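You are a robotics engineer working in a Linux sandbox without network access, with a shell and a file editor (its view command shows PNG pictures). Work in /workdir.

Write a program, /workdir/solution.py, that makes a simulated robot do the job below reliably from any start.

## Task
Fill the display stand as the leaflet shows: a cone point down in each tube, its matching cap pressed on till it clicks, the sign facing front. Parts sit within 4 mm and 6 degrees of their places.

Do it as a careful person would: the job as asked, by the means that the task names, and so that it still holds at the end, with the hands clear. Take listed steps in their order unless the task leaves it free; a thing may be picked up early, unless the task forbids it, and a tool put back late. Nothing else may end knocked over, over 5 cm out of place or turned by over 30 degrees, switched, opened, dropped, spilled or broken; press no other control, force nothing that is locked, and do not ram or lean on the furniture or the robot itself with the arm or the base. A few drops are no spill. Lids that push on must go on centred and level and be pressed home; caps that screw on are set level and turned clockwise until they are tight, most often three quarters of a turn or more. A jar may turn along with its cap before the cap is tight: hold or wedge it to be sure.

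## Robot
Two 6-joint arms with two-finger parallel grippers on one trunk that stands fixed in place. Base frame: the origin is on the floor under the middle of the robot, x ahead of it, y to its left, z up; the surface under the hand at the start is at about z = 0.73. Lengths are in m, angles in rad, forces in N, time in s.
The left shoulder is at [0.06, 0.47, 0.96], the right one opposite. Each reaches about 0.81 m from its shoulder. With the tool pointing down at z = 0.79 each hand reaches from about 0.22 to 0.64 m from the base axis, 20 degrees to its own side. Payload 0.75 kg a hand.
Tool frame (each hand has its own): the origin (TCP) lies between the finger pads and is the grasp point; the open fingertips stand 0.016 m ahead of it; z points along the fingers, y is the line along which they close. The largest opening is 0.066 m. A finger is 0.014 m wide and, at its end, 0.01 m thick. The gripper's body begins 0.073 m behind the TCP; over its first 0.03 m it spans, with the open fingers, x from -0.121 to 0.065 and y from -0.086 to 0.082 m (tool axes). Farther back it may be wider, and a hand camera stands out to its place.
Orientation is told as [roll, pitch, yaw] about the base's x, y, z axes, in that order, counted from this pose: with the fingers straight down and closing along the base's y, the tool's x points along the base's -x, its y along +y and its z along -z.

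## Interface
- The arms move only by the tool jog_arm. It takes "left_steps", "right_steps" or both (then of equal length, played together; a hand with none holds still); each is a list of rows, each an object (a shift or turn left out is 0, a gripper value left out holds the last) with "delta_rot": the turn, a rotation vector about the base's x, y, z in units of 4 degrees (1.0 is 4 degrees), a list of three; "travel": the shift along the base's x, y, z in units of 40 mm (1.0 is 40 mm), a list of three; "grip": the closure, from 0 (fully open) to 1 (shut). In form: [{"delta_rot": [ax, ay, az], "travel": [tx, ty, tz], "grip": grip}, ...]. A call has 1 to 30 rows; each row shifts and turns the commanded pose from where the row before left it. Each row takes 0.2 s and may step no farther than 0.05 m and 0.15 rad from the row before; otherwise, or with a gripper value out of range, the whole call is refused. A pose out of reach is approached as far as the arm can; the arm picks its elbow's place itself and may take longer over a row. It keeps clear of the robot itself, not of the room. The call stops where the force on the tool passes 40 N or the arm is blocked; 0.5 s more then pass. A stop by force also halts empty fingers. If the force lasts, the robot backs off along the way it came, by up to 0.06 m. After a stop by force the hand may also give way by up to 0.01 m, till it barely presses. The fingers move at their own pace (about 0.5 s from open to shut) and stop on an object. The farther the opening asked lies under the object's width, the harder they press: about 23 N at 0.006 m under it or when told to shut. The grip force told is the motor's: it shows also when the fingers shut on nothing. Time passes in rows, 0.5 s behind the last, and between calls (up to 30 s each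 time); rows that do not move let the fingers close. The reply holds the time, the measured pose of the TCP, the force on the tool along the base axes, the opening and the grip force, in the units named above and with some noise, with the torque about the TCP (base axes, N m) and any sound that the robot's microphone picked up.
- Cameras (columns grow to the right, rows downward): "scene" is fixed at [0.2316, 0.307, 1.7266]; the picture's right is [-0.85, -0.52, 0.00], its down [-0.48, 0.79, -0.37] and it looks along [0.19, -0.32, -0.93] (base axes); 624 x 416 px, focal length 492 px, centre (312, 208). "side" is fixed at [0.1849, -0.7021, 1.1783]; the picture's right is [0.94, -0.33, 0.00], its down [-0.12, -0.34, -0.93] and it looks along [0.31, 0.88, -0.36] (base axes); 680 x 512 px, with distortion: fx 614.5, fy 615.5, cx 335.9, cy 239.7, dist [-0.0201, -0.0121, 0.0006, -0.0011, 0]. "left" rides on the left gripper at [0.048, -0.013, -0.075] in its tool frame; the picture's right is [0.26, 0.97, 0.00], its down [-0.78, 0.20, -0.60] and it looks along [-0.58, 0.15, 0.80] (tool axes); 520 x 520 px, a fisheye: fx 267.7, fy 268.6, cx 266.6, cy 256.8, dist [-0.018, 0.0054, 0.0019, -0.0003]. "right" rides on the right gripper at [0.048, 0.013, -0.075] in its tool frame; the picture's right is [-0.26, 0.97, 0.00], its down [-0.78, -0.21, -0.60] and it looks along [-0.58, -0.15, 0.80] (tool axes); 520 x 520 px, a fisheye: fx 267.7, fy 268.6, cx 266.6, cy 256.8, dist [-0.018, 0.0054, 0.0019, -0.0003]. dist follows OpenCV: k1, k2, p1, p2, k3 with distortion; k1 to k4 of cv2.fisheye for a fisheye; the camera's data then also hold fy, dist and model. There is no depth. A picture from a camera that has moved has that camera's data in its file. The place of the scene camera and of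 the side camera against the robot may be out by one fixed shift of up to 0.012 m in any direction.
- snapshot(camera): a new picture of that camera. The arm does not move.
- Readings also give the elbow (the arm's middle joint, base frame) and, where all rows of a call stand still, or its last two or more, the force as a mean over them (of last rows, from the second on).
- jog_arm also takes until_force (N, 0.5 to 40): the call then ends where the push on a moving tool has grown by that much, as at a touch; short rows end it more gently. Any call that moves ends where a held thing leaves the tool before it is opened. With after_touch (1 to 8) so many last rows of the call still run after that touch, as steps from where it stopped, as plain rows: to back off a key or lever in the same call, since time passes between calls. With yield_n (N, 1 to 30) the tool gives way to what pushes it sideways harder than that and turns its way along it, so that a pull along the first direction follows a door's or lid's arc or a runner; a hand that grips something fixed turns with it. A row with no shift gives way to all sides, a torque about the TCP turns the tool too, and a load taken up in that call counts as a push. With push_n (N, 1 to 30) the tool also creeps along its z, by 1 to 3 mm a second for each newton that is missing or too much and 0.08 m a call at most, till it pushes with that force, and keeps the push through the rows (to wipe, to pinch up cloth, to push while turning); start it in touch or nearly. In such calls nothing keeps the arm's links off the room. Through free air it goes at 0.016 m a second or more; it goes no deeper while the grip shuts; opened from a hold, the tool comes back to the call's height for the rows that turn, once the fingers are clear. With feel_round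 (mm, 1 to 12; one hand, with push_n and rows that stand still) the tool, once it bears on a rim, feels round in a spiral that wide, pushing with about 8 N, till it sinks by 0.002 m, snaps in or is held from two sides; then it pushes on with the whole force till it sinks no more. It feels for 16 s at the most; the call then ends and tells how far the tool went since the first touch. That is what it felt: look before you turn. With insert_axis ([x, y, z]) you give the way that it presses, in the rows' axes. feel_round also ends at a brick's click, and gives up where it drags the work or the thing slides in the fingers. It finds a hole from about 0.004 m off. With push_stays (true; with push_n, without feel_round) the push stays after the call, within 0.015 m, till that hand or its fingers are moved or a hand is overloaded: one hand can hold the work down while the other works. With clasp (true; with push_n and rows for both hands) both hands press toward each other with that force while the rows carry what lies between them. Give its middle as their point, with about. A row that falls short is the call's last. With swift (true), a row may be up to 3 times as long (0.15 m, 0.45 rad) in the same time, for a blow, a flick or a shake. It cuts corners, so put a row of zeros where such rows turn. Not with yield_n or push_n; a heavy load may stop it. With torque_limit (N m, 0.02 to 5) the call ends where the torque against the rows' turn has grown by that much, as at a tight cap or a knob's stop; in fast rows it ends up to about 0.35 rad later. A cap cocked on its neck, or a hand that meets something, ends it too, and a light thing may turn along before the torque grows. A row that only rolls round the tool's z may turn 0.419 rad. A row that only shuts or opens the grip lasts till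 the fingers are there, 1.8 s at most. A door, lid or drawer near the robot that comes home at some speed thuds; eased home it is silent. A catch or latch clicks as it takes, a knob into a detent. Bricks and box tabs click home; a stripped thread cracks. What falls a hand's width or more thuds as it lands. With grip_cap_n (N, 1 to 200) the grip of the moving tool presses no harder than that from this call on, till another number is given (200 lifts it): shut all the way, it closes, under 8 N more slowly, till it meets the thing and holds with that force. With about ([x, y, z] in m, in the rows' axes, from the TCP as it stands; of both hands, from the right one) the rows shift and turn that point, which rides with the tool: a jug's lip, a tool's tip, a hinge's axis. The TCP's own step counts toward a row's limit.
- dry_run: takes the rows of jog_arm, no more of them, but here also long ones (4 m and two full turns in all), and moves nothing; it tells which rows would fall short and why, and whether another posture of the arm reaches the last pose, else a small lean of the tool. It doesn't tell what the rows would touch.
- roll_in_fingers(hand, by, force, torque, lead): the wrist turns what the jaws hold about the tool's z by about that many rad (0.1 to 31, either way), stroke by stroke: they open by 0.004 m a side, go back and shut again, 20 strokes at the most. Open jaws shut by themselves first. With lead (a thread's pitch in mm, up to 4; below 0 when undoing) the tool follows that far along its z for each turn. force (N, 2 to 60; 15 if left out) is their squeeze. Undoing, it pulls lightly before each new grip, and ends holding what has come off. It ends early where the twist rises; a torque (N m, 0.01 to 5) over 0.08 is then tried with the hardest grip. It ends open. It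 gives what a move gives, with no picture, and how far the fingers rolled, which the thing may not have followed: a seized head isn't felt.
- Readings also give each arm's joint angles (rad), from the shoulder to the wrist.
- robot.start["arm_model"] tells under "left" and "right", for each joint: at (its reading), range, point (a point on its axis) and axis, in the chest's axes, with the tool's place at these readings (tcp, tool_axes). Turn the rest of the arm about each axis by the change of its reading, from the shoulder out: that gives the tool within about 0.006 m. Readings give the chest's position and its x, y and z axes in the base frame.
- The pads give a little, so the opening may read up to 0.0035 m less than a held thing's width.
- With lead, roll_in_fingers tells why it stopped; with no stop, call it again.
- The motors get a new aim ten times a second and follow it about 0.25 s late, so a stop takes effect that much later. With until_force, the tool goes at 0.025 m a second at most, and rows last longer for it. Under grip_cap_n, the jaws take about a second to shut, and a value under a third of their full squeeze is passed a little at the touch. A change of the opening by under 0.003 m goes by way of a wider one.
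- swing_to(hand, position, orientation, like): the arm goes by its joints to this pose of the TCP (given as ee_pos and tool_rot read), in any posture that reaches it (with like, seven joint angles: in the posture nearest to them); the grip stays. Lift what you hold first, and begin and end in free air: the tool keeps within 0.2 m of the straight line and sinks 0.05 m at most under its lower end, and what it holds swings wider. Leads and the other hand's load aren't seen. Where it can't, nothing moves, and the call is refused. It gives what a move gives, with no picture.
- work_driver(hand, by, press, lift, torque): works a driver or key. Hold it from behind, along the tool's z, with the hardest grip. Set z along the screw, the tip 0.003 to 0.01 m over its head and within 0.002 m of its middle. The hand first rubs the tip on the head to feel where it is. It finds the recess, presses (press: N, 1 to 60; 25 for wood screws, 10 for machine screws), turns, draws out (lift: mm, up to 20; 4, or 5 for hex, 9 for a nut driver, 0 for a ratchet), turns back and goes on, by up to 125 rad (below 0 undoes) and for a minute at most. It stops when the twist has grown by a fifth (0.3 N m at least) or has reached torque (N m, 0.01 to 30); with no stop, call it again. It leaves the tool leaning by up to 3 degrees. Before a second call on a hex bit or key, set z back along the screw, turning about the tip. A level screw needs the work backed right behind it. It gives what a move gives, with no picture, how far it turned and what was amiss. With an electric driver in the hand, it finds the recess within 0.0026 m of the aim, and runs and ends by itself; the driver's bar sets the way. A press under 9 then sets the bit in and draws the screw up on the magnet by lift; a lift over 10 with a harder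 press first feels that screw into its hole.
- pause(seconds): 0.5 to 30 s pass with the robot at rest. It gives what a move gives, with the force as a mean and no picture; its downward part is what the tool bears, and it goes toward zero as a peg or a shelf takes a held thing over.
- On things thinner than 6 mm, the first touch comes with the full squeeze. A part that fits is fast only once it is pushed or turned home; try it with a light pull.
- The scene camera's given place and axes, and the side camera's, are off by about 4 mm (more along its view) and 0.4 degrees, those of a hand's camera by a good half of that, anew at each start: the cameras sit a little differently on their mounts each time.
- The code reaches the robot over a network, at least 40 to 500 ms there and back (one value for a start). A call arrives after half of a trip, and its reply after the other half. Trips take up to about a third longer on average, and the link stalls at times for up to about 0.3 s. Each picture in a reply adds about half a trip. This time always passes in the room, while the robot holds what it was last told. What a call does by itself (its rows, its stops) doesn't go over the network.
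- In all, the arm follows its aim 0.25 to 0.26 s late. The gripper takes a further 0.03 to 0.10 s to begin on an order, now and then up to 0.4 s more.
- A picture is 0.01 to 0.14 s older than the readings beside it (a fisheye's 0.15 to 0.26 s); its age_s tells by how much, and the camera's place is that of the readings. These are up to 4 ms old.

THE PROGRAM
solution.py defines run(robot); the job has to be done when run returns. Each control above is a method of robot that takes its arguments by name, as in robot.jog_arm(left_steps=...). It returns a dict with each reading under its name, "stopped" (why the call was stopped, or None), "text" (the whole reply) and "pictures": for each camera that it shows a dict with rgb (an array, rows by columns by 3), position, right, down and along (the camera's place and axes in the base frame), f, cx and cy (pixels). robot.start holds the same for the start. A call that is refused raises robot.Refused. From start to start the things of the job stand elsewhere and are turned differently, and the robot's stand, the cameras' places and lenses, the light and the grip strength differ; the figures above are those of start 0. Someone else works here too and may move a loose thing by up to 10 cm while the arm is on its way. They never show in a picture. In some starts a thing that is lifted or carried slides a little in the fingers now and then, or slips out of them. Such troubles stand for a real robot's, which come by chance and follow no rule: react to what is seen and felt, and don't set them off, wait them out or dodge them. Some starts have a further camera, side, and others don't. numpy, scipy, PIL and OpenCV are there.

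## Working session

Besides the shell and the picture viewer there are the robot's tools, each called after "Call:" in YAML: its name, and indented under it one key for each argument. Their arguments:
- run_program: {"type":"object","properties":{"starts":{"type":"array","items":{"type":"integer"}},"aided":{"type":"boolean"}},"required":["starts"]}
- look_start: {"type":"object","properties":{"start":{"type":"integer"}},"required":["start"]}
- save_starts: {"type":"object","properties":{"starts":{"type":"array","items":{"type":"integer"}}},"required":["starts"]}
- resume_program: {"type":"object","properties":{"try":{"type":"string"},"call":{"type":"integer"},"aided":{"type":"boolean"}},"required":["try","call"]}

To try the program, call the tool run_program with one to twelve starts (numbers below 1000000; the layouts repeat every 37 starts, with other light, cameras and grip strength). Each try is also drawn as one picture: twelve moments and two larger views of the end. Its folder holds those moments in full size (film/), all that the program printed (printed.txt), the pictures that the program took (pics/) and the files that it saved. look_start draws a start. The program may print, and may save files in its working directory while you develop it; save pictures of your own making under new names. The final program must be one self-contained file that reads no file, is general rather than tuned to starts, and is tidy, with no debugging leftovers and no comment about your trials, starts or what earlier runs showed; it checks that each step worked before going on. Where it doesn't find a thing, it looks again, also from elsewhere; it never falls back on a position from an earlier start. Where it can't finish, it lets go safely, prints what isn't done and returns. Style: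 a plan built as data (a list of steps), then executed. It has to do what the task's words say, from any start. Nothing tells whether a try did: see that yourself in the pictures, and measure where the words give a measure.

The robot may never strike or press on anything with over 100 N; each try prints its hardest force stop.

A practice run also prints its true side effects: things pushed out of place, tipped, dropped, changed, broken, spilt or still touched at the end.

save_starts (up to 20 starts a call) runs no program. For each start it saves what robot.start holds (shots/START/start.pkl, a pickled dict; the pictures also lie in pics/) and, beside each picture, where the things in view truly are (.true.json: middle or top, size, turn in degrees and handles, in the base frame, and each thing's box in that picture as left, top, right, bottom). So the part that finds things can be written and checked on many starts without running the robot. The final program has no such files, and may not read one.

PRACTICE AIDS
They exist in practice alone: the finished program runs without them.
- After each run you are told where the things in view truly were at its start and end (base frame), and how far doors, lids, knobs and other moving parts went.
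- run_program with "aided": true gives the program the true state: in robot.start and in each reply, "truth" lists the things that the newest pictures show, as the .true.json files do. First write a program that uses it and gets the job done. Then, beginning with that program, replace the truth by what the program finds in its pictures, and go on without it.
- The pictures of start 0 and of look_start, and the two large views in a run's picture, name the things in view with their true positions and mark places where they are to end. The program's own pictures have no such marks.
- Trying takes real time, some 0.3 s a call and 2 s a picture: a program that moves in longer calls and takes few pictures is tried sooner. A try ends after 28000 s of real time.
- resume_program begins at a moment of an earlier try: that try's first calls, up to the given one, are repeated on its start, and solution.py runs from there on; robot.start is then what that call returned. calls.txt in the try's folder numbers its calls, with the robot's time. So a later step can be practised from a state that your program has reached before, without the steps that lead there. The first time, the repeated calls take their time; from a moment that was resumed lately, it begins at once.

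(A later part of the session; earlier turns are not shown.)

```bash
cd /workdir; cat src/e_world.py src/f_find.py
```

```text
from d_shapes import *  # DEV

# ------------------------------------------------------ what is known of the room
#
# One Gaussian state holds the errors of both arms' readings and of every body's place.
# Each outline that is fitted to a picture narrows it.



class Body:
    """A thing whose pose is told in its parent's axes (None: the room's). It has no place till it is put."""

    def __init__(self, world, name, shape, colour=None):
        self.world, self.name, self.shape, self.colour = world, name, shape, colour
        self.slot = world.allot(np.ones(6))
        self.parent = self.local = None
        world.things.append(self)

    def put(self, parent, local, doubt):
        self.parent, self.local = parent, local
        self.world.reset(self.slot, np.maximum(doubt, 1e-5))

    def lose(self):
        self.parent = self.local = None

    @property
    def known(self):
        return self.local is not None and (not isinstance(self.parent, Body) or self.parent.known)

    def local_pose(self, x=None):
        error = (self.world.x if x is None else x)[self.slot]
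        return self.local @ pose(rot(error[3:]), error[:3])

    def pose(self, x=None):
        return self.local_pose(x) if self.parent is None else self.parent.pose(x) @ self.local_pose(x)

    def slots(self):
        return self.slot if self.parent is None else np.r_[self.slot, self.parent.slots()]

    @property
    def foot(self):
        return self.pose()[:3, 3]

    @property
    def top(self):
        return apply(self.pose(), self.shape.height * UP)


class Hand:
    """Where a tool and its camera truly are, given the joints' readings."""

    def __init__(self, world, side):
        self.world, self.side = world, side
        self.offsets = world.allot([0.012, 0.015, 0.015, 0.05, 0.05, 0.05])
        self.sag = world.allot([0.002] * 4)
        self.base = world.allot([0.002, 0.002, 0.003, 0.008, 0.008, 0.001])
        self.mount = world.allot([0.002] * 3 + [0.003] * 3)
        self.stray_doubt = np.array([0.0006] * 3 + [0.002] * 3)
        self.stray = world.allot(self.stray_doubt)
        self.q, self.torques, self.opening, self.seen_at = np.zeros(6), np.zeros(6), FULL_OPENING, np.eye(4)

    def read(self, q):
        self.q, self.torques = q, weight_torques(self.side, q)

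    def pose(self, x=None, q=None):
        x = self.world.x if x is None else x
        q, torques = (self.q, self.torques) if q is None else (q, weight_torques(self.side, q))
        q = q + x[self.offsets]
        q[1:5] += x[self.sag] * torques[1:5]
        T = shifted(forward(self.side, q), -SHOULDER[self.side])
        T = shifted(pose(rot(x[self.base][3:]), x[self.base][:3]) @ T, SHOULDER[self.side])
        return nudged(T, x[self.stray])

    def slots(self):
        return np.r_[self.offsets, self.sag, self.base, self.stray]

    def balls(self):
        """The centres and radii of balls that roughly cover the arm."""
        places = chain(self.side, self.q)[1]
        links = np.concatenate([np.linspace(places[1], places[2], 9), np.linspace(places[2], places[4], 9)])
        return np.r_[links, apply(self.pose(), HAND_BALLS[:, :3])], np.r_[[0.045] * 18, HAND_BALLS[:, 3]]

    def lens(self, x=None):
        return nudged(CAMERA_MOUNT[self.side], (self.world.x if x is None else x)[self.mount])

    def joints_for(self, T, near=None):
        """The readings at which the tool truly has this pose; None where it is out of reach."""
        q = inverse(self.side, T, near)
        for _ in range(3):
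            if q is not None:
                q = inverse(self.side, T @ inv(self.pose(q=q)) @ forward(self.side, q), near)
        return q

    def wander(self):
        """What the model leaves unexplained holds only near the pose at which it was seen."""
        T = forward(self.side, self.q)
        way = gap(self.seen_at, T)
        kept = 0.97 * np.exp(-np.linalg.norm(way[:3]) / 0.15 - np.linalg.norm(way[3:]) / 0.8)
        self.world.fade(self.stray, kept, self.stray_doubt)
        self.seen_at = T


class View:
    """A picture from a camera that is fixed in the room, whose place is in doubt by the state's slot."""

    def __init__(self, world, picture, slot):
        self.world, self.picture, self.slot = world, picture, slot
        self.mask = np.zeros((picture.height, picture.width), np.uint8)
        self.mask_arms(world.hands.values())

    def camera(self, x=None):
        return nudged(self.picture.T, (self.world.x if x is None else x)[self.slot])

    def slots(self):
        return self.slot

    def mask_arms(self, hands):
        back = inv(self.camera())
        for hand in hands:
            centres, radii = hand.balls()
            centres = apply(back, centres)
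            for centre, radius, px in zip(centres, radii, self.picture.pixels(centres)):
                if centre[2] > 0.02:
                    size = self.picture.focal[0] * radius / np.linalg.norm(centre)
                    cv2.circle(self.mask, (int(px[0]), int(px[1])), int(size) + 2, 1, -1)

    def clear(self, P):
        """Which points of the room are in the picture and not behind the robot."""
        px = self.picture.project(self.camera(), P)
        return in_frame(self.picture, px) & (read_at(self.mask, px) == 0)

    @cached_property
    def tones(self):
        """The logarithms of the picture's colours, counted from the grey of the table."""
        tones = np.log(cv2.GaussianBlur(self.picture.rgb.astype(np.float32), (0, 0), 0.6) + 4)
        table = lattice((0.22, -0.4), (0.7, 0.5), TABLE, 0.01)
        table = table[self.clear(table)]
        if len(table) < 50:
            return tones - np.median(tones)
        found = read_at(tones, self.picture.project(self.camera(), table))
        light = found.mean(1)
        return tones - np.median(found[light >= np.percentile(light, 40)], 0)

    def tones_at(self, P):
        return read_at(self.tones, self.picture.project(self.camera(), P))


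class HandView(View):
    """A picture from a hand's camera."""

    def __init__(self, hand, picture):
        self.world, self.hand, self.picture = hand.world, hand, picture
        self.mask = np.zeros((picture.height, picture.width), np.uint8)
        for hull in hand_hulls(hand.opening)[:4]:
            between = np.linspace(0, 1, 5)[:, None, None, None]
            cloud = (hull[:, None] * between + hull[None] * (1 - between)).reshape(-1, 3)
            cv2.fillConvexPoly(self.mask, cv2.convexHull(picture.project(hand.lens(), cloud).astype(np.int32)), 1)
        self.mask[465:] = 1
        self.mask = cv2.dilate(self.mask, np.ones((5, 5)))
        self.mask_arms(other for other in self.world.hands.values() if other is not hand)

    def camera(self, x=None):
        return self.hand.pose(x) @ self.hand.lens(x)

    def slots(self):
        return np.r_[self.hand.slots(), self.hand.mount]


@dataclass
class Sighting:
    """A fitted outline, and the state that would follow from it."""
    x: np.ndarray
    P: np.ndarray
    hits: np.ndarray
    surprise: float
    outline: np.ndarray

    @property
    def share(self):
        return float(self.hits.mean()) if len(self.hits) else 0.0


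class World:
    def __init__(self):
        self.x, self.P = np.zeros(0), np.zeros((0, 0))
        self.things = []
        self.hands = {side: Hand(self, side) for side in SIDE}

    @property
    def bodies(self):
        return [body for body in self.things if body.known]

    def allot(self, doubt):
        slot = len(self.x) + np.arange(len(doubt))
        self.x, self.P = np.pad(self.x, (0, len(doubt))), np.pad(self.P, (0, len(doubt)))
        self.reset(slot, doubt)
        return slot

    def fade(self, slot, kept, doubt):
        self.x[slot] *= kept
        self.P[slot] *= kept
        self.P[:, slot] *= kept
        self.P[slot, slot] += (1 - kept ** 2) * np.square(doubt)

    def reset(self, slot, doubt):
        self.fade(slot, 0.0, doubt)

    def loosen(self, body, doubt):
        self.P[body.slot, body.slot] += np.square(doubt)

    def accept(self, sighting):
        self.x, self.P = sighting.x, sighting.P

    def hidden(self, eye, P, but=()):
        """Which points lie behind a body."""
        out = np.zeros(P.shape[:-1], bool)
        for body in self.bodies:
            if body not in but:
                back = inv(body.pose())
                out |= body.shape.hides(apply(back, eye), apply(back, P))
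        return out

    def linearise(self, relation, slots):
        """The covariance of a pose that depends on the state, and the state's best answer to a change in it."""
        slots, T = np.unique(slots), relation(self.x)
        H = np.zeros((6, len(self.x)))
        for k in slots:
            x = self.x.copy()
            x[k] += 1e-6
            moved_T = relation(x)
            turn = moved_T[:3, :3] @ T[:3, :3].T
            H[:, k] = np.r_[moved_T[:3, 3] - T[:3, 3], turn[2, 1], turn[0, 2], turn[1, 0]] / 1e-6
        cov = H @ self.P @ H.T + 1e-11 * np.eye(6)
        return cov, np.linalg.solve(cov, H @ self.P).T

    def pin(self, view, body, doubt):
        """Tie a body's place on the table to where a view shows it, so that it shares the camera's error."""
        camera = view.camera()
        cov, gain = self.linearise(lambda x: camera @ inv(view.camera(x)) @ body.pose(x), np.r_[view.slots(), body.slot])
        info = np.diag(np.array([1 / doubt[0], 1 / doubt[0], 0, 0, 0, 1 / doubt[1]]) ** 2)
        self.P -= gain @ (cov - np.linalg.inv(np.linalg.inv(cov) + info)) @ gain.T

    def fit(self, picture, relation, slots, outline_at, faint=0.04, sample_noise=1.0):
        """Fit an outline, whose pose in the camera's axes is relation(state)."""
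        cov, gain = self.linearise(relation, slots)

        def select(y):
            outline = outline_at(self.x + gain @ y)
            return lambda z: moved(relation(self.x + gain @ z), outline)

        fits = [fit_outline(picture, select, y, cov, (5, 2.5), faint, sample_noise)
                for y in first_guesses(picture, select, cov, faint)]
        best = max(fits, key=lambda f: f.hits.sum() - 0.5 * f.x @ np.linalg.solve(cov, f.x))
        return Sighting(self.x + gain @ best.x, self.P - gain @ (cov - best.cov) @ gain.T, best.hits,
                        float(np.sqrt(best.x @ np.linalg.solve(cov, best.x))), best.outline)

    def sight(self, view, body, through=(), **how):
        """Fit a body's outline to a view; the bodies in through don't count as hiding it."""
        def outline_at(x):
            T, camera = body.pose(x), view.camera(x)
            outline = body.shape.outline(apply(inv(T), camera[:3, 3]))
            P = apply(view.camera() @ inv(camera) @ T, outline[:, 0])
            hidden = self.hidden(camera[:3, 3], apply(T, outline[:, 0]), but=(body, *through))
            return outline[view.clear(P) & ~hidden]

        return self.fit(view.picture, lambda x: inv(view.camera(x)) @ body.pose(x),
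                        np.r_[view.slots(), body.slots()], outline_at, **how)

    def sight_fingers(self, view):
        hand = view.hand
        outline = finger_outline(hand.lens()[:3, 3], hand.opening)
        return self.fit(view.picture, lambda x: inv(hand.lens(x)), hand.mount, lambda x: outline, 0.1, 0.7)


def first_guesses(picture, select, cov, faint, count=3):
    """Where the doubt spans many pixels, search it on a grid and return the likeliest starts for a fit."""
    place = select(np.zeros(6))
    outline = place(np.zeros(6))
    if len(outline) < 4:
        return [np.zeros(6)]
    thin = slice(None, None, 1 + len(outline) // 120)
    px = picture.pixels(outline[thin, 0])
    normal = unit(picture.pixels(outline[thin, 0] + 1e-4 * outline[thin, 1]) - px)[:, ::-1] * [1, -1]
    root = np.linalg.cholesky(cov)
    J = np.stack([(picture.pixels(place(1e-3 * c)[thin, 0]) - px) / 1e-3 for c in root.T], -1)
    _, spans, ways = np.linalg.svd(np.einsum("ni,nik->nk", normal, J) / np.sqrt(len(px)), full_matrices=False)
    wide = int(min(np.sum(spans > 1.2), 3))
    if wide == 0:
        return [np.zeros(6)]
    step = max(1.5, (np.prod(7 * spans[:wide]) / 20000) ** (1 / wide))
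    axes = [np.arange(-int(3.5 * s / step), int(3.5 * s / step) + 1) * step / s for s in spans[:wide]]
    grid = np.stack(np.meshgrid(*axes, indexing="ij"), -1)
    soft = cv2.GaussianBlur(np.log(picture.rgb.astype(np.float32) + 25), (0, 0), 0.6 * step + 0.4)
    at = px + np.einsum("nik,...k->...ni", J @ ways[:wide].T, grid)
    across = step * normal
    contrast = np.square(read_at(soft, at + across) - read_at(soft, at - across)).mean(-1) / (4 * faint) ** 2
    score = 0.4 * (contrast / (1 + contrast)).sum(-1) - 0.5 * np.square(grid).sum(-1)
    peaks = np.argwhere(score == ndimage.maximum_filter(score, 3))
    peaks = peaks[np.argsort(-score[tuple(peaks.T)])[:count]]
    return [root @ ways[:wide].T @ grid[tuple(k)] for k in peaks]
from e_world import *  # DEV

# ----------------------------------------------------------- finding things
#
# A picture is redrawn as seen from straight above, once for each level at which a shape has marks.
# The marks (edges and patches of colour) are then tried at every place and turn.

CELL = 0.0025
WORK_AREA = np.array([(0.16, -0.5), (0.9, 0.56)])
HUES = {"green": 2.41, "brown": 0.47, "yellow": 0.98, "pink": -0.52}
GREYS = {"slate": (-0.55, 0.35), "paper": (0.25, 0.55), "white": (0.3, 1.5)}
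COLOURS = ("brown", "white", "pink")


def likeness(tones, colour):
    """How well tones match a named colour, from 0 to 1."""
    red, green, blue = np.moveaxis(tones, -1, 0)
    a, b = red - (green + blue) / 2, 0.866 * (green - blue)
    light = (red + green + blue) / 3
    if colour == "dark":
        return np.clip(-light / 0.5, 0, 1)
    grey = 1 / (1 + (a * a + b * b) / 0.14 ** 2)
    if colour in HUES:
        return (1 - grey) * np.exp(-np.square(wrap(np.arctan2(b, a) - HUES[colour]) / 0.45))
    level, spread = GREYS[colour]
    return grey * np.exp(-np.square((light - level) / spread))


def colour_at(view, P):
    """The name of the colour that most of these points show, or None."""
    P = P[view.clear(P)]
    if len(P) == 0:
        return None
    tones = view.tones_at(P)
    votes = {colour: np.median(likeness(tones, colour)) for colour in COLOURS}
    best = max(votes, key=votes.get)
    return best if votes[best] > 0.35 else None


class Charts:
    """What a view shows over an area of the table, level by level, apart from the bodies that are known."""

    def __init__(self, view, area):
        self.view, self.charts = view, {}
        self.grid = np.stack(np.meshgrid(*(np.arange(a, b, CELL) for a, b in area.T), indexing="ij"), -1)
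        self.taken = view.mask.copy()
        for body in view.world.bodies:
            P = apply(inv(view.camera()) @ body.pose(), body.shape.skin)
            if P[:, 2].min() > 0:
                cv2.fillConvexPoly(self.taken, cv2.convexHull(view.picture.pixels(P).astype(np.int32)), 1)

    def chart(self, level, feature):
        """The match with a colour's name, or with an edge's direction in twelfths of a half turn."""
        if level not in self.charts:
            P = np.dstack([self.grid, np.full(self.grid.shape[:2], TABLE + level)])
            px = self.view.picture.project(self.view.camera(), P).astype(np.float32)
            tones = read_at(self.view.tones, px)
            slopes = [cv2.Sobel(tones, -1, *order, scale=0.125) for order in ((0, 1), (1, 0))]
            clear = in_frame(self.view.picture, px) & (read_at(self.taken, px) == 0)
            self.charts[level] = {"tones": tones, "slopes": slopes, "clear": clear}
        known = self.charts[level]
        if feature not in known:
            known[feature] = np.where(known["clear"], self.match(known, feature), 0.2).astype(np.float32)
        return known[feature]

    @staticmethod
    def match(known, feature):
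        if feature == "white":
            light = known["tones"].mean(-1)
            above = light - cv2.morphologyEx(light, cv2.MORPH_OPEN, np.ones((15, 15)))
            return likeness(known["tones"], feature) * np.clip(above / 0.08, 0, 1)
        if isinstance(feature, str):
            return likeness(known["tones"], feature)
        c, s = np.float32([np.cos(feature * np.pi / 12), np.sin(feature * np.pi / 12)])
        dx, dy = known["slopes"]
        across, along = np.square(c * dy - s * dx).mean(-1), np.square(c * dx + s * dy).mean(-1)
        return across / (across + 2 * along + 0.03 ** 2)


def search(view, edges, patches, turns, area=WORK_AREA, count=3):
    """The best (score, pose) for marks that stand on the table within an area."""
    points = np.concatenate([edges[:, 0]] + [P for _, P in patches])
    pad = int(np.linalg.norm(points[:, :2], axis=1).max() / CELL) + 2
    charts = Charts(view, area + pad * CELL * np.array([[-1], [1]]))
    rows, columns = np.array(charts.grid.shape[:2]) - 2 * pad

    def mean(P, features):
        total = np.zeros((rows, columns), np.float32)
        for (x, y, z), feature in zip(P, features):
            i, j = pad + round(x / CELL), pad + round(y / CELL)
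            total += charts.chart(round(z / 0.004) * 0.004, feature)[i:i + rows, j:j + columns]
        return total / len(P)

    edges = edges[::1 + len(edges) // 100]
    best, best_turn = np.zeros((2, rows, columns), np.float32)
    for turn in turns:
        T = flat_pose(0, 0, turn, 0)
        turned = moved(T, edges)
        directions = np.round(np.arctan2(turned[:, 1, 1], turned[:, 1, 0]) * 12 / np.pi).astype(int) % 12
        score = mean(turned[:, 0], directions.tolist())
        for colour, P in patches:
            score *= np.sqrt(mean(apply(T, P), [colour] * len(P)))
        best_turn[score > best] = turn
        best = np.maximum(best, score)
    peaks = np.argwhere((best == ndimage.maximum_filter(best, 7)) & (best > 0.1))
    peaks = peaks[np.argsort(-best[tuple(peaks.T)])[:count]]
    return [(float(best[i, j]), flat_pose(*charts.grid[i + pad, j + pad], best_turn[i, j], TABLE)) for i, j in peaks]


def marks(body):
    """The edges, patches and turns by which a body that stands on the table is sought."""
    shape = body.shape
    if shape is CAP:
        top = CAP.height * UP
        return ring(top, CAP.r_top, n=24), [(body.colour, ring(top, 0.006, n=8)[:, 0])] * 2, [0.0]
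    return shape.top_edges, shape.patches, np.arange(0, 2 * np.pi / shape.symmetry, np.pi / 36)


def around(point, radius):
    return np.clip(point[:2] + [[-radius], [radius]], *WORK_AREA)


def find(view, body, area=WORK_AREA, yaw=0.0):
    """Seek a lost body in a view and put it where its outline fits best, of like turns in that nearest to yaw."""
    world, round_ = view.world, body.shape is CAP

    def attempt(T):
        turn = 0.0 if round_ else yaw + wrap(body.shape.symmetry * (yaw_of(T) - yaw)) / body.shape.symmetry
        body.put(None, flat_pose(*T[:2, 3], turn, TABLE), [0.05, 0.05, 0, 0, 0, 0 if round_ else 0.3])
        world.pin(view, body, (0.004, 0.05))
        return world.sight(view, body)

    rated = []
    for score, T in search(view, *marks(body), area):
        state = world.x.copy(), world.P.copy()
        sighting = attempt(T)
        rated.append((score * sighting.share * (len(sighting.hits) >= 15), T))
        trace("find", name=body.name, score=score, share=sighting.share, n=len(sighting.hits), T=T)  # DEV
        world.x, world.P = state
    body.lose()
    rating, T = max(rated, key=lambda r: r[0], default=(0, None))
    if rating > (0.45 if round_ else 0.24):
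        world.accept(attempt(T))
    return body.known
```

```bash
cd /workdir; cat src/g_arm.py src/h_plan.py src/tracer.py devsol.py exp.py show.py dump.py
```

```text
from f_find import *  # DEV

# ------------------------------------------------------------------ moving
#
# A joint stays put till its aim leaves a band of friction, and then trails the aim by the band's edge.
# The aims are given with that lag added; the lag is learnt from where the joints come to rest.

RESTING_LAG = np.array([0.0, -0.024, -0.006, 0.0, 0.0, 0.0])
COMMAND_DOUBT = np.array([0.003, 0.003, 0.005, 0.006, 0.01, 0.006])
STIFFNESS = np.array([100.0, 250.0, 225.0, 15.0, 37.0, 10.0])
ROW_SHIFT, ROW_TURN = 0.048, 0.145
FAST, SLOW, CREEP = 0.03, 0.008, 0.003


def extent(way):
    """The length of a shift and turn, the turn counted at the end of a lever."""
    return max(np.linalg.norm(way[:3]), 0.2 * np.linalg.norm(way[3:]), 1e-6)


def eased(length, step):
    """The shares of a way after each row, slowing toward its end."""
    shares, left = [], length
    while left > 0:
        left = left - min(step, left / 2) if left > min(step, CREEP) else 0.0
        shares.append(1 - left / length)
    return np.array(shares)


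class Trouble(Exception):
    """A step did not go as planned."""


class Arm:
    def __init__(self, robot, world, side):
        self.robot, self.world, self.side, self.hand = robot, world, side, world.hands[side]
        self.take(robot.start)
        self.command = forward(side, self.hand.q + RESTING_LAG)
        self.way = np.zeros(6)
        self.trim = np.zeros(12)
        self.trim_cov = np.diag(np.r_[COMMAND_DOUBT, [0.002] * 6, [0.001] * 6] ** 2)

    def take(self, reply):
        """Keep the readings of a reply."""
        side = self.side
        angles = joints_from_reading(side, reply[side + "_joint angles"])
        R = Rotation.from_euler("xyz", reply[side + "_tool_rot"]).as_matrix() @ TOOL_DOWN
        self.read_pose(pose(R, reply[side + "_ee_pos"]), angles)
        self.hand.opening = reply[side + "_grip_width"]
        self.squeeze = reply[side + "_gripper_force"]
        self.reply = reply

    def read_pose(self, T, near):
        q = inverse(self.side, T, near)
        self.hand.read(q if q is not None and np.abs(q - near).max() < 0.05 else near)

    def look(self):
        picture = Picture(self.robot.snapshot(camera=self.side)["pictures"][self.side])
        self.read_pose(picture.T @ inv(CAMERA_MOUNT[self.side]), self.hand.q)
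        self.hand.wander()
        trace("look", arm=self, picture=picture)  # DEV
        return HandView(self.hand, picture)

    def lag(self, q, way):
        torque = weight_torques(self.side, q)
        middle = [0, -0.0076 - 0.0024 * torque[1], -0.006, -0.01 * torque[3], -0.005 * torque[4], 0]
        half = [0.0026, 0.0102 + 0.0012 * torque[1], 0.005, 0.003, 0.004, 0.004]
        return middle + self.trim[:6] + way * (half + self.trim[6:])

    def learn(self, distance):
        """Narrow the commanded pose and the lags from where the joints have come to rest."""
        q = self.hand.q
        aims = inverse(self.side, self.command, q)
        if aims is None:
            return
        self.trim_cov[6:12, 6:12] += np.eye(6) * 0.001 ** 2 * min(distance / 0.1, 2.0)
        H = np.hstack([-np.linalg.pinv(jacobian(self.side, q), 1e-2), np.eye(6), np.diag(self.way)])
        miss = aims - q - self.lag(q, self.way)
        noise = np.where(np.abs(self.way) > 0.99, [0.001, 0.0015, 0.002, 0.003, 0.003, 0.003], 0.03)
        gain = np.linalg.solve(H @ self.trim_cov @ H.T + np.diag(noise ** 2), H @ self.trim_cov).T
        change = gain @ miss
        self.trim_cov -= gain @ H @ self.trim_cov
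        self.command, self.trim = nudged(self.command, change[:6]), self.trim + change[6:]

    def play(self, commands, grip=None, **options):
        """Send commanded poses as rows."""
        rows = []
        for T in commands:
            way = gap(self.command, T)
            n = int(max(np.linalg.norm(way[:3]) / ROW_SHIFT, np.linalg.norm(way[3:]) / ROW_TURN)) + 1
            row = {"travel": (way[:3] / n / 0.04).tolist(), "delta_rot": (np.degrees(way[3:]) / n / 4).tolist()}
            rows += [row if grip is None else {**row, "grip": float(grip)}] * n
            self.command = T
        for k in range(0, len(rows), 30):
            self.take(self.robot.jog_arm(**{self.side + "_steps": rows[k:k + 30]}, **options))
            trace("jog", arm=self, rows=rows[k:k + 30], options=options)  # DEV
            if self.reply["stopped"]:
                self.forget_command()
                raise Trouble("the arm was stopped: " + self.reply["stopped"])

    def forget_command(self):
        self.way = np.zeros(6)
        self.command = forward(self.side, self.hand.q + self.lag(self.hand.q, self.way))
        self.trim_cov[:6, :6] += np.diag((3 * COMMAND_DOUBT) ** 2)

    def straight_path(self, goals, steps):
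        """Joint readings, a row apart, along straight lines through true tool poses."""
        path = [self.hand.q]
        for goal, step in zip(goals, np.broadcast_to(steps, len(goals))):
            end = self.hand.joints_for(goal, path[-1])
            if end is None:
                raise Trouble("a pose is out of reach")
            start = forward(self.side, path[-1])
            way = gap(start, forward(self.side, end))
            for share in eased(extent(way), step):
                path.append(inverse(self.side, nudged(start, way * share), path[-1]))
                if path[-1] is None:
                    raise Trouble("the way leads out of reach")

    def arched_path(self, goal, arch):
        """Joint readings, a row apart, that go evenly to a true tool pose while the shoulder rises and falls."""
        start, end = self.hand.q, self.hand.joints_for(goal)
        if end is None:
            raise Trouble("a pose is out of reach")
        t = np.linspace(0, np.pi, 30)
        path = start + np.outer(1 - np.cos(t), end - start) / 2
        path[:, 1] -= arch * np.sin(t)
        path[:, 4] = np.minimum(path[:, 4] + arch * np.sin(t) * np.cos(path[:, 3]).clip(0), JOINT_HIGH[4] - 0.05)
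        poses = [forward(self.side, q) for q in path]
        along = np.cumsum([0] + [extent(gap(A, B)) for A, B in zip(poses, poses[1:])])
        marks = along[-1] * np.r_[0, eased(along[-1], FAST)]
        return np.column_stack([np.interp(marks, along, angles) for angles in path.T])

    def follow(self, path, opening=None, touching=False):
        """Take the joints along a path. With touching, the tool may be held short of its end."""
        commands = []
        for before, q in zip(path, path[1:]):
            way = np.clip(0.9 * self.way + (q - before) / 0.001, -1, 1)
            if np.abs(way - self.way).max() > 1.2:
                commands.append(forward(self.side, before + self.lag(before, way)))
            commands.append(forward(self.side, q + self.lag(q, way)))
            self.way = way
        self.play(commands, None if opening is None else 1 - opening / FULL_OPENING)
        miss = gap(forward(self.side, path[-1]), forward(self.side, self.hand.q))
        trace("move", arm=self, miss=miss, touching=touching)  # DEV
        if touching:
            return
        if extent(miss) > 0.02:
            self.forget_command()
            raise Trouble("the arm fell short")
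        self.learn(np.linalg.norm(np.diff(path, axis=0), axis=1).sum() / 2)

    def move(self, *goals, step=FAST, **how):
        """Go straight through true tool poses; step is the length of a row, one for all or one for each."""
        self.follow(self.straight_path(goals, step), **how)

    def settle(self, goal, tolerance):
        """Come to rest this near to a true tool pose, as far as friction allows."""
        for _ in range(3):
            if extent(gap(goal, self.hand.pose())) < tolerance:
                return
            self.move(goal, step=CREEP)

    def press(self, T, point, forces):
        """Bear down on a point with these forces, a row each, aiming the joints so that the tool keeps the pose T."""
        q = self.hand.joints_for(T, self.hand.q)
        J = jacobian(self.side, q)
        torque = J.T @ np.r_[-UP, np.cross(point - T[:3, 3], -UP)]
        self.way = np.clip(np.linalg.lstsq(J, np.r_[-UP, 0, 0, 0], rcond=1e-2)[0] / 0.5, -1, 1)
        self.play([forward(self.side, q + self.lag(q, self.way) + force * torque / STIFFNESS) for force in forces])

    def jaws(self, opening, force=None):
        options = {} if force is None else {"grip_cap_n": force}
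        self.play([self.command], 1 - opening / FULL_OPENING, **options)
from g_arm import *  # DEV

# ---------------------------------------------------------------- planning

PINCH = np.array([FINGER_X, 0.0, 0.008])
PLATFORM_EDGE, PLATFORM_TOP = 0.18, 0.857
SAFE_LOW = np.array([-2.0, -1.6, -0.87, -2.6, 0.28, -2.85])
SAFE_HIGH = np.array([2.0, 1.1, 1.4, 2.6, 2.1, 2.85])
ALL_WAYS = unit([way for way in itertools.product((-1, 0, 1), repeat=3) if any(way)])
SPINS = np.radians(np.arange(-180, 180, 12))
TILTS = np.radians(np.arange(-60, 85, 5))


@dataclass(frozen=True)
class Grip:
    """How a kind of part is held: the pinch's depth under its top, its width, the jaws' opening and their force."""
    depth: float
    width: float
    opening: float
    force: float


GRIPS = {TUBE: Grip(0.014, 0.019, 0.033, 20), CONE: Grip(0.010, 0.0125, 0.028, 6),
         CAP: Grip(0.002, 0.0236, 0.038, 200), SIGN: Grip(0.008, 0.003, 0.016, 200)}


def grasp(shape, spin, tilt, aside=0.0):
    """A tool pose, in a part's axes, that pinches it."""
    R = tool_axes(spin, tilt)
    return pose(R, np.array([aside, 0, shape.height - GRIPS[shape].depth]) - R @ PINCH)


def spun(T, spin):
    return T @ flat_pose(0, 0, spin, 0)


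class Hull:
    """A convex piece, grown by a padding."""

    def __init__(self, corners, padding=0.0):
        hull = ConvexHull(corners)
        self.corners, self.padding = corners[hull.vertices], padding
        self.normals = np.r_[np.unique(hull.equations[:, :3].round(2), axis=0), ALL_WAYS]
        self.reach = (self.corners @ self.normals.T).max(0) + padding
        self.wire = np.concatenate([np.linspace(corners[a], corners[b], 6) for a, b, _ in hull.simplices])

    def distance(self, P):
        near = P[np.all((P > self.corners.min(0) - 0.04) & (P < self.corners.max(0) + 0.04), 1)]
        return (near @ self.normals.T - self.reach).max(1).min(initial=0.04)


@lru_cache
def hand_solid(opening):
    """The hand's hulls; those away from the fingertips are less well known."""
    return [Hull(corners, padding) for corners, padding in zip(hand_hulls(opening), [0, 0, 0.002, 0.002] + [0.005] * 4)]


def loaded(shape, local):
    """The hulls of a hand with a part in it."""
    return hand_solid(GRIPS[shape].width) + [Hull(apply(local, shape.skin))]


def lowest(T, hulls):
    return min(apply(T, hull.corners)[:, 2].min() - hull.padding for hull in hulls)


class Room:
    """The things that an arm has to keep clear of."""

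    def __init__(self, world, but=()):
        bodies = [b for b in world.bodies if not isinstance(b.parent, Hand)]
        self.points = np.concatenate([np.zeros((0, 3))] + [apply(b.pose(), b.shape.skin) for b in bodies if b not in but])
        self.ceiling = max([TABLE + 0.125] + [b.top[2] for b in bodies if b.shape is not LEAFLET]) + 0.014

    def raised(self, T, hulls):
        """A tool pose lifted till the hulls can pass over everything."""
        return shifted(T, max(self.ceiling - lowest(T, hulls), 0) * UP)

    def clearance(self, side, q, T, hulls):
        _, places, read = chain(side, q)
        P = apply(inv(T), self.points)
        P = P[np.linalg.norm(P - [0, 0, -0.07], axis=1) < 0.24]
        wire = apply(read, np.concatenate([hull.wire for hull in hulls]))
        forearm = np.linspace(places[2], places[4], 8)
        return min(min(hull.distance(P) for hull in hulls), lowest(T, hulls) - TABLE + 0.004,
                   np.maximum(wire[:, 0] - PLATFORM_EDGE, wire[:, 2] - PLATFORM_TOP).min(),
                   np.linalg.norm(self.points[::7, None] - forearm, axis=-1).min(initial=1.0) - 0.045)

    def squeeze_cost(self, hand, T, hulls, least=0.0025):
        room = self.clearance(hand.side, rough_joints(hand, T), T, hulls)
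        return np.inf if room < least else 3 * max(1 - (room - least) / 0.008, 0) ** 2

    def cheapest(self, hand, poses, hulls, load, limit=np.inf):
        """The cost and index of the best of some tool poses, from which the hand must also be able to rise with a load."""
        costs = [posture_cost(hand, T) for T in poses]
        best = limit, None
        for k in np.argsort(costs):
            if costs[k] >= best[0]:
                break
            cost = max(costs[k], posture_cost(hand, self.raised(poses[k], load)))
            if cost < best[0]:
                cost += self.squeeze_cost(hand, poses[k], hulls)
            if cost < best[0]:
                best = cost, k
        return best if best[1] is not None else (np.inf, None)


def rough_joints(hand, T):
    if np.linalg.norm(T[:3, 3] - HAND_LENGTH * T[:3, 2] - SHOULDER[hand.side]) > 0.6:
        return None
    q = inverse(hand.side, T)
    return None if q is None else q - hand.world.x[hand.offsets]


def posture_cost(hand, T):
    """Low where the wrist is untwisted and well bent and the elbow is not stretched."""
    q = rough_joints(hand, T)
    if q is None or np.any(q < SAFE_LOW) or np.any(q > SAFE_HIGH):
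        return np.inf
    return 0.2 * q[3] ** 2 + 0.1 * q[5] ** 2 + 6 * max(0.65 - q[4], 0) ** 2 + 5 * max(-0.55 - q[2], 0) ** 2


def tilt_cost(tilt):
    """The camera sees a held part's foot best when the fingers tilt a little away from it."""
    return 1.5 * (tilt - 0.25) ** 2 + (1.0 if tilt < -0.01 else 0.0)


def is_upright(body):
    return body.pose()[2, 2] > 0.9


def plan_rod_grasp(hands, part, targets, but=(), limit=np.inf):
    """The hand and the grasp by which a round part is best taken to one of some (cost, pose) targets."""
    room, shape, start = Room(part.world, (part, *but)), part.shape, part.pose()
    hulls, spins = hand_solid(GRIPS[shape].opening), SPINS if is_upright(part) else (0, np.pi)
    best = limit, None, None
    for tilt, hand in itertools.product(sorted(TILTS, key=tilt_cost), hands):
        cost, held = tilt_cost(tilt), inv(grasp(shape, 0, tilt))
        if cost >= best[0]:
            break
        grasps = [grasp(shape, spin, tilt) for spin in spins]
        taking, k = room.cheapest(hand, [start @ G for G in grasps], hulls, loaded(shape, held), best[0] - cost)
        if k is not None:
            cost += taking + plan_placing(room, hand, shape, held, targets, best[0] - cost - taking)[0]
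            if cost < best[0]:
                best = cost, hand, grasps[k]
    return best


def plan_placing(room, hand, shape, held, targets, limit=np.inf):
    """The cost of the best target for a held part, with that target's index and the part's spin in it."""
    spins = [0.0] if shape is SIGN else SPINS
    best = np.inf, None, None
    for index, (extra, target) in enumerate(targets):
        poses = [spun(target, spin) @ inv(held) for spin in spins]
        cost, k = room.cheapest(hand, poses, hand_solid(GRIPS[shape].opening), loaded(shape, held), min(limit, best[0]) - extra)
        if k is not None:
            best = cost + extra, index, spins[k]
    return best


def plan_view(room, hand, point, far, turn=0.0, tilt=0.0):
    """A tool pose above everything, about this far from a point, from which the camera has it in view; or None."""
    toward, hulls = point - SHOULDER[hand.side], hand_solid(FULL_OPENING)
    best = np.inf, None
    for more, off in itertools.product(np.radians(np.arange(0, 70, 7)), (0, -0.35, 0.35, -0.7, 0.7)):
        R = tool_axes(np.arctan2(toward[1], toward[0]) + turn + off, tilt + more)
        T = room.raised(pose(R, point - R @ [0, 0, far]), hulls)
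        cost = more + 2 * abs(off) + posture_cost(hand, T)
        if cost < best[0]:
            cost += room.squeeze_cost(hand, T, hulls, least=0.015)
        if cost < best[0]:
            best = cost, T
    return best[1]


def plan_route(room, arm, goal, hulls):
    """A joint path to a true tool pose that keeps the hulls over everything, or as high as they are at its ends."""
    hand = arm.hand
    floor = min(room.ceiling, lowest(hand.pose(), hulls), lowest(goal, hulls)) - 0.004
    for arch in (0.0, 0.04, 0.08, 0.14, 0.22, 0.32, 0.45):
        path = arm.arched_path(goal, arch)
        poses = [hand.pose(q=q) for q in path]
        if all(lowest(T, hulls) > floor and room.clearance(hand.side, q, T, hulls) > 0.004 for q, T in zip(path, poses)):
            return path
    raise Trouble("there is no clear way")
import pickle,copy,numpy as np,cv2,os,builtins
N=[0]; OUT=[None]; T0=[0]
def log(t):
    if OUT[0] is None: OUT[0]=open('log.txt','w',buffering=1)
    OUT[0].write(t+'\n')
def r1(v): return ' '.join('%.1f'%x for x in v)
def trace(kind,**d):
    arm=d.pop('arm',None)
    if arm is not None:
        T0[0]=arm.reply.get('t')
        d.update(side=arm.side,q=arm.hand.q.copy(),opening=arm.hand.opening,T=arm.hand.pose(),t=arm.reply.get('t'),trim=arm.trim.copy(),way=arm.way.copy(),command=arm.command.copy())
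        if kind=='jog':
            d['reply']={k:v for k,v in arm.reply.items() if k not in('pictures',)}
            if arm.reply.get('heard') or arm.reply['stopped']: log('   heard %s stopped %s'%(arm.reply.get('heard'),arm.reply['stopped']))
            if 'grip' in d['rows'][-1] and len(d['rows'])==1: log('   jaws %.1f F %.1f'%(1000*arm.hand.opening,arm.squeeze))
    if kind=='move': log('   move %s t%.0f miss %s%s w%.1f'%(arm.side[0],T0[0],r1(d['miss'][:3]*1000),' T' if d['touching'] else '',1000*arm.hand.opening))
    if kind in('look','room'):
        if kind=='room': v=d.pop('view'); p=v.picture; W=v.world; d['slot']=v.slot
        else: p=d.pop('picture'); W=arm.world
        d['world']=pickle.dumps(W); d['n']=N[0]; log('  look %d %s'%(N[0],d.get('side','room'))); N[0]+=1
        d['pic']=copy.copy(p); d['pic'].rgb=None; d['png']=cv2.imencode('.png',p.rgb)[1]
    if kind=='sight':
        s=d['sighting']; log('    %s %.2f/%d s%.1f x %s'%(d['name'],s.share,len(s.hits),s.surprise,r1(s.x[d['slot']]*1000))); return
    if kind=='find': log('    find %s %.2f*%.2f/%d at %s'%(d['name'],d['score'],d['share'],d['n'],d['T'][:2,3].round(3))); return
    if kind=='note': log(d['text']+' (t%.0f)'%T0[0])
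    d['kind']=kind
    with open('trace.pkl','ab') as f: pickle.dump(d,f)
builtins.trace=trace
def read(path):
    L=[]
    with open(path+'/trace.pkl','rb') as f:
        while True:
            try: L.append(pickle.load(f))
            except (EOFError,pickle.UnpicklingError): return L
def view(e):
    import e_world,d_shapes
    W=pickle.loads(e['world']); p=e['pic']; p.rgb=cv2.imdecode(e['png'],1)
    return W,(e_world.HandView(W.hands[e['side']],p) if e['kind']=='look' else e_world.View(W,p,e['slot']))
import os; os.environ['OMP_NUM_THREADS']=os.environ['OPENBLAS_NUM_THREADS']='1'
import sys; sys.path.insert(0,'/workdir/src')
import tracer,cv2; cv2.setNumThreads(1)
from j_job import *
import sys; sys.path.insert(0,'/workdir'); sys.path.insert(0,'/workdir/src')
from dev import *
import tracer
from h_plan import *
from truth import truth
def radial(side,p): d=p-SHOULDER[side]; return np.arctan2(d[1],d[0])
def hold(side,p,tilt,zg=.008,turn=0):
    R=tool_axes(radial(side,p)+turn,tilt); return pose(R,p-R@[FINGER_X,0,zg])
def need(side,pts,zg=.008):
    for t in np.radians(np.arange(0,85,2)):
        if all(np.linalg.norm(apply(hold(side,p,t,zg),[0,0,-HAND_LENGTH])-SHOULDER[side])<.58 for p in pts): return t
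    return t
def viewpose(side,p,far,turn=0,extra=0):
    for t in np.radians(np.arange(0,85,2)):
        T=hold(side,p,t+extra,far,turn)
        if np.linalg.norm(apply(T,[0,0,-HAND_LENGTH])-SHOULDER[side])<.57: break
    return T
def layout(robot):
    T=robot.start['truth']; T=T['things'] if isinstance(T,dict) else T
    c=[t for t in T if 'sign' in t['name']][0]['centre']
    return min(range(37),key=lambda s:np.linalg.norm(np.array([t for t in truth(s) if 'sign' in t['name']][0]['centre'])-c))
def mk(W,name,shape,parent,local,doubt,colour=None):
    b=Body(W,name,shape,colour); b.put(parent,local,doubt); return b
FREE=np.array([.01,.01,0,0,0,.05])
def build(W,s):
    T=truth(s); B={}
    for name,key,shape in (('stand','stand',STAND),('tube rack','tube',TUBE_RACK),('cone rack','cone',CONE_RACK),('holder','sign',SIGN_HOLDER)):
        t=[t for t in T if key in t['name']]; B[name]=mk(W,name,shape,None,flat_pose(*np.mean([u['centre'][:2] for u in t],0),np.radians(t[0]['yaw']),TABLE),FREE*.3)
    B['tubes']=[mk(W,'tube',TUBE,B['tube rack'],pose(None,p),[.0004,.0004,1e-5,.006,.006,1e-5]) for p in TUBE_RACK.seats]
    B['cones']=[mk(W,'cone',CONE,B['cone rack'],pose(None,p),[.0004,.0004,1e-5,.01,.01,1e-5]) for p in CONE_RACK.seats]
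    B['sign']=mk(W,'sign',SIGN,B['holder'],pose(None,SIGN_HOLDER.seats[0]),[.001,.0004,1e-5,.01,1e-5,.005])
    B['caps']=[mk(W,'cap',CAP,None,flat_pose(*t['centre'][:2],0,TABLE),[.003,.003,1e-5,1e-5,1e-5,1e-5],t['name']) for t in T if 'cap' in t['name']]
    return B
def see(A,*bodies,least=.55,tag=''):
    V=A.look(); out=[]
    for b in bodies:
        f=A.world.sight(V,b); out.append('%s %.2f/%d s%.1f'%(b.name,f.share,len(f.hits),f.surprise))
        if f.share>least and f.surprise<5: A.world.accept(f)
    print(' look',sum(e['kind']=='look' for e in tracer.LOG)-1,tag,*out); return V
def go(A,*T,tag='',**k):
    st=A.move(*T,**k); m=gap(T[-1],A.hand.pose())*1000
    print(' go',tag,m.round(1),'F',A.reply[A.side+'_force'],'w',A.hand.opening,st or ''); return st
PARK={h:pose(tool_axes(0,0),[.28,-SIDE[h]*.42,1.0]) for h in SIDE}
def calibrate(A,B):
    S=B['stand']; p=S.foot+.04*UP
    for k,(far,turn,extra) in enumerate(((.2,0,0),(.15,.5,.2),(.13,-.4,.4))):
        go(A,viewpose(A.side,p,far,turn,extra),tag='view'); V=see(A,S)
        if k==0:
            f=A.world.sight_fingers(V); A.world.accept(f); print(' fingers',f.share)
def sound(A): return [l for l in A.reply['text'].split('\n') if 'sound' in l.lower() or 'click' in l.lower() or 'heard' in l.lower()]
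def pick(A,part,rack,tilt,depth,opening,force,zg=.008,lift=.13):
    G=lambda up:hold(A.side,part.top+(up-depth)*UP,tilt,zg)
    bs=[rack] if rack else []
    if part.name!='tube': bs+=[part]
    go(A,G(lift),G(.035),opening=opening,tag='hover'); see(A,*bs)
    go(A,G(.02),G(0),step=SLOW,tag='at')
    A.jaws(0,force); print('grip',A.hand.opening,A.squeeze)
    part.put(A.hand,inv(A.hand.pose())@part.pose(),[.001,.001,.001,.015,.015,1e-5])
    T=A.hand.pose(); go(A,shifted(T,.035*UP),shifted(T,lift*UP),step=[CREEP*2,FAST],tag='lift')
def over(A,part,foot,tilt):
    Rm=tool_axes(radial(A.side,foot),tilt); return pose(Rm,foot-Rm@part.local_pose()[:3,3])
import sys
from exp import *
import tracer
def show(run,ns,box=(0,0,520,520),scale=1,cols=3,over=None,gam=.8):
    Lg=[e for e in tracer.read(glob.glob(f'runs/{run}')[0]) if e['kind'] in('look','room')]; ims=[]
    for n in ns:
        W,V=tracer.view(Lg[n]); pts=np.zeros((0,2))
        if over:
            C=V.camera()
            for b in W.bodies:
                if b.name in over:
                    T=b.pose(); o=b.shape.outline(apply(inv(T),C[:3,3])); pts=np.r_[pts,V.picture.project(C,apply(T,o[:,0]))]
        im=draw(V.picture,pts=pts,scale=scale,box=box,gam=gam); cv2.putText(im,str(n),(5,20),0,.7,(0,255,255),2); ims.append(im)
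    mont(ims,'v/m.png',cols)
if __name__=='__main__':
    a=sys.argv; show(a[1],eval(a[2]),**eval('dict(%s)'%(a[3] if len(a)>3 else '')))
import sys
from exp import *
L=tracer.read('runs/'+sys.argv[1]); a,b=float(sys.argv[2]),float(sys.argv[3])
for e in L:
    if e['kind']=='jog' and a<=e['t']<=b:
        r=e['reply']; h=e['side']; extra=[l for l in r['text'].split('\n') if not l.startswith(('left','right','t:','chest'))]
        print(e['t'],h[0],len(e['rows']),e['options'],'T',e['T'][:3,3].round(4),'cmd',e['command'][:3,3].round(3),'q',e['q'].round(2),r[h+'_force'],r[h+'_grip_width'],r['stopped'] or '',*extra)
```

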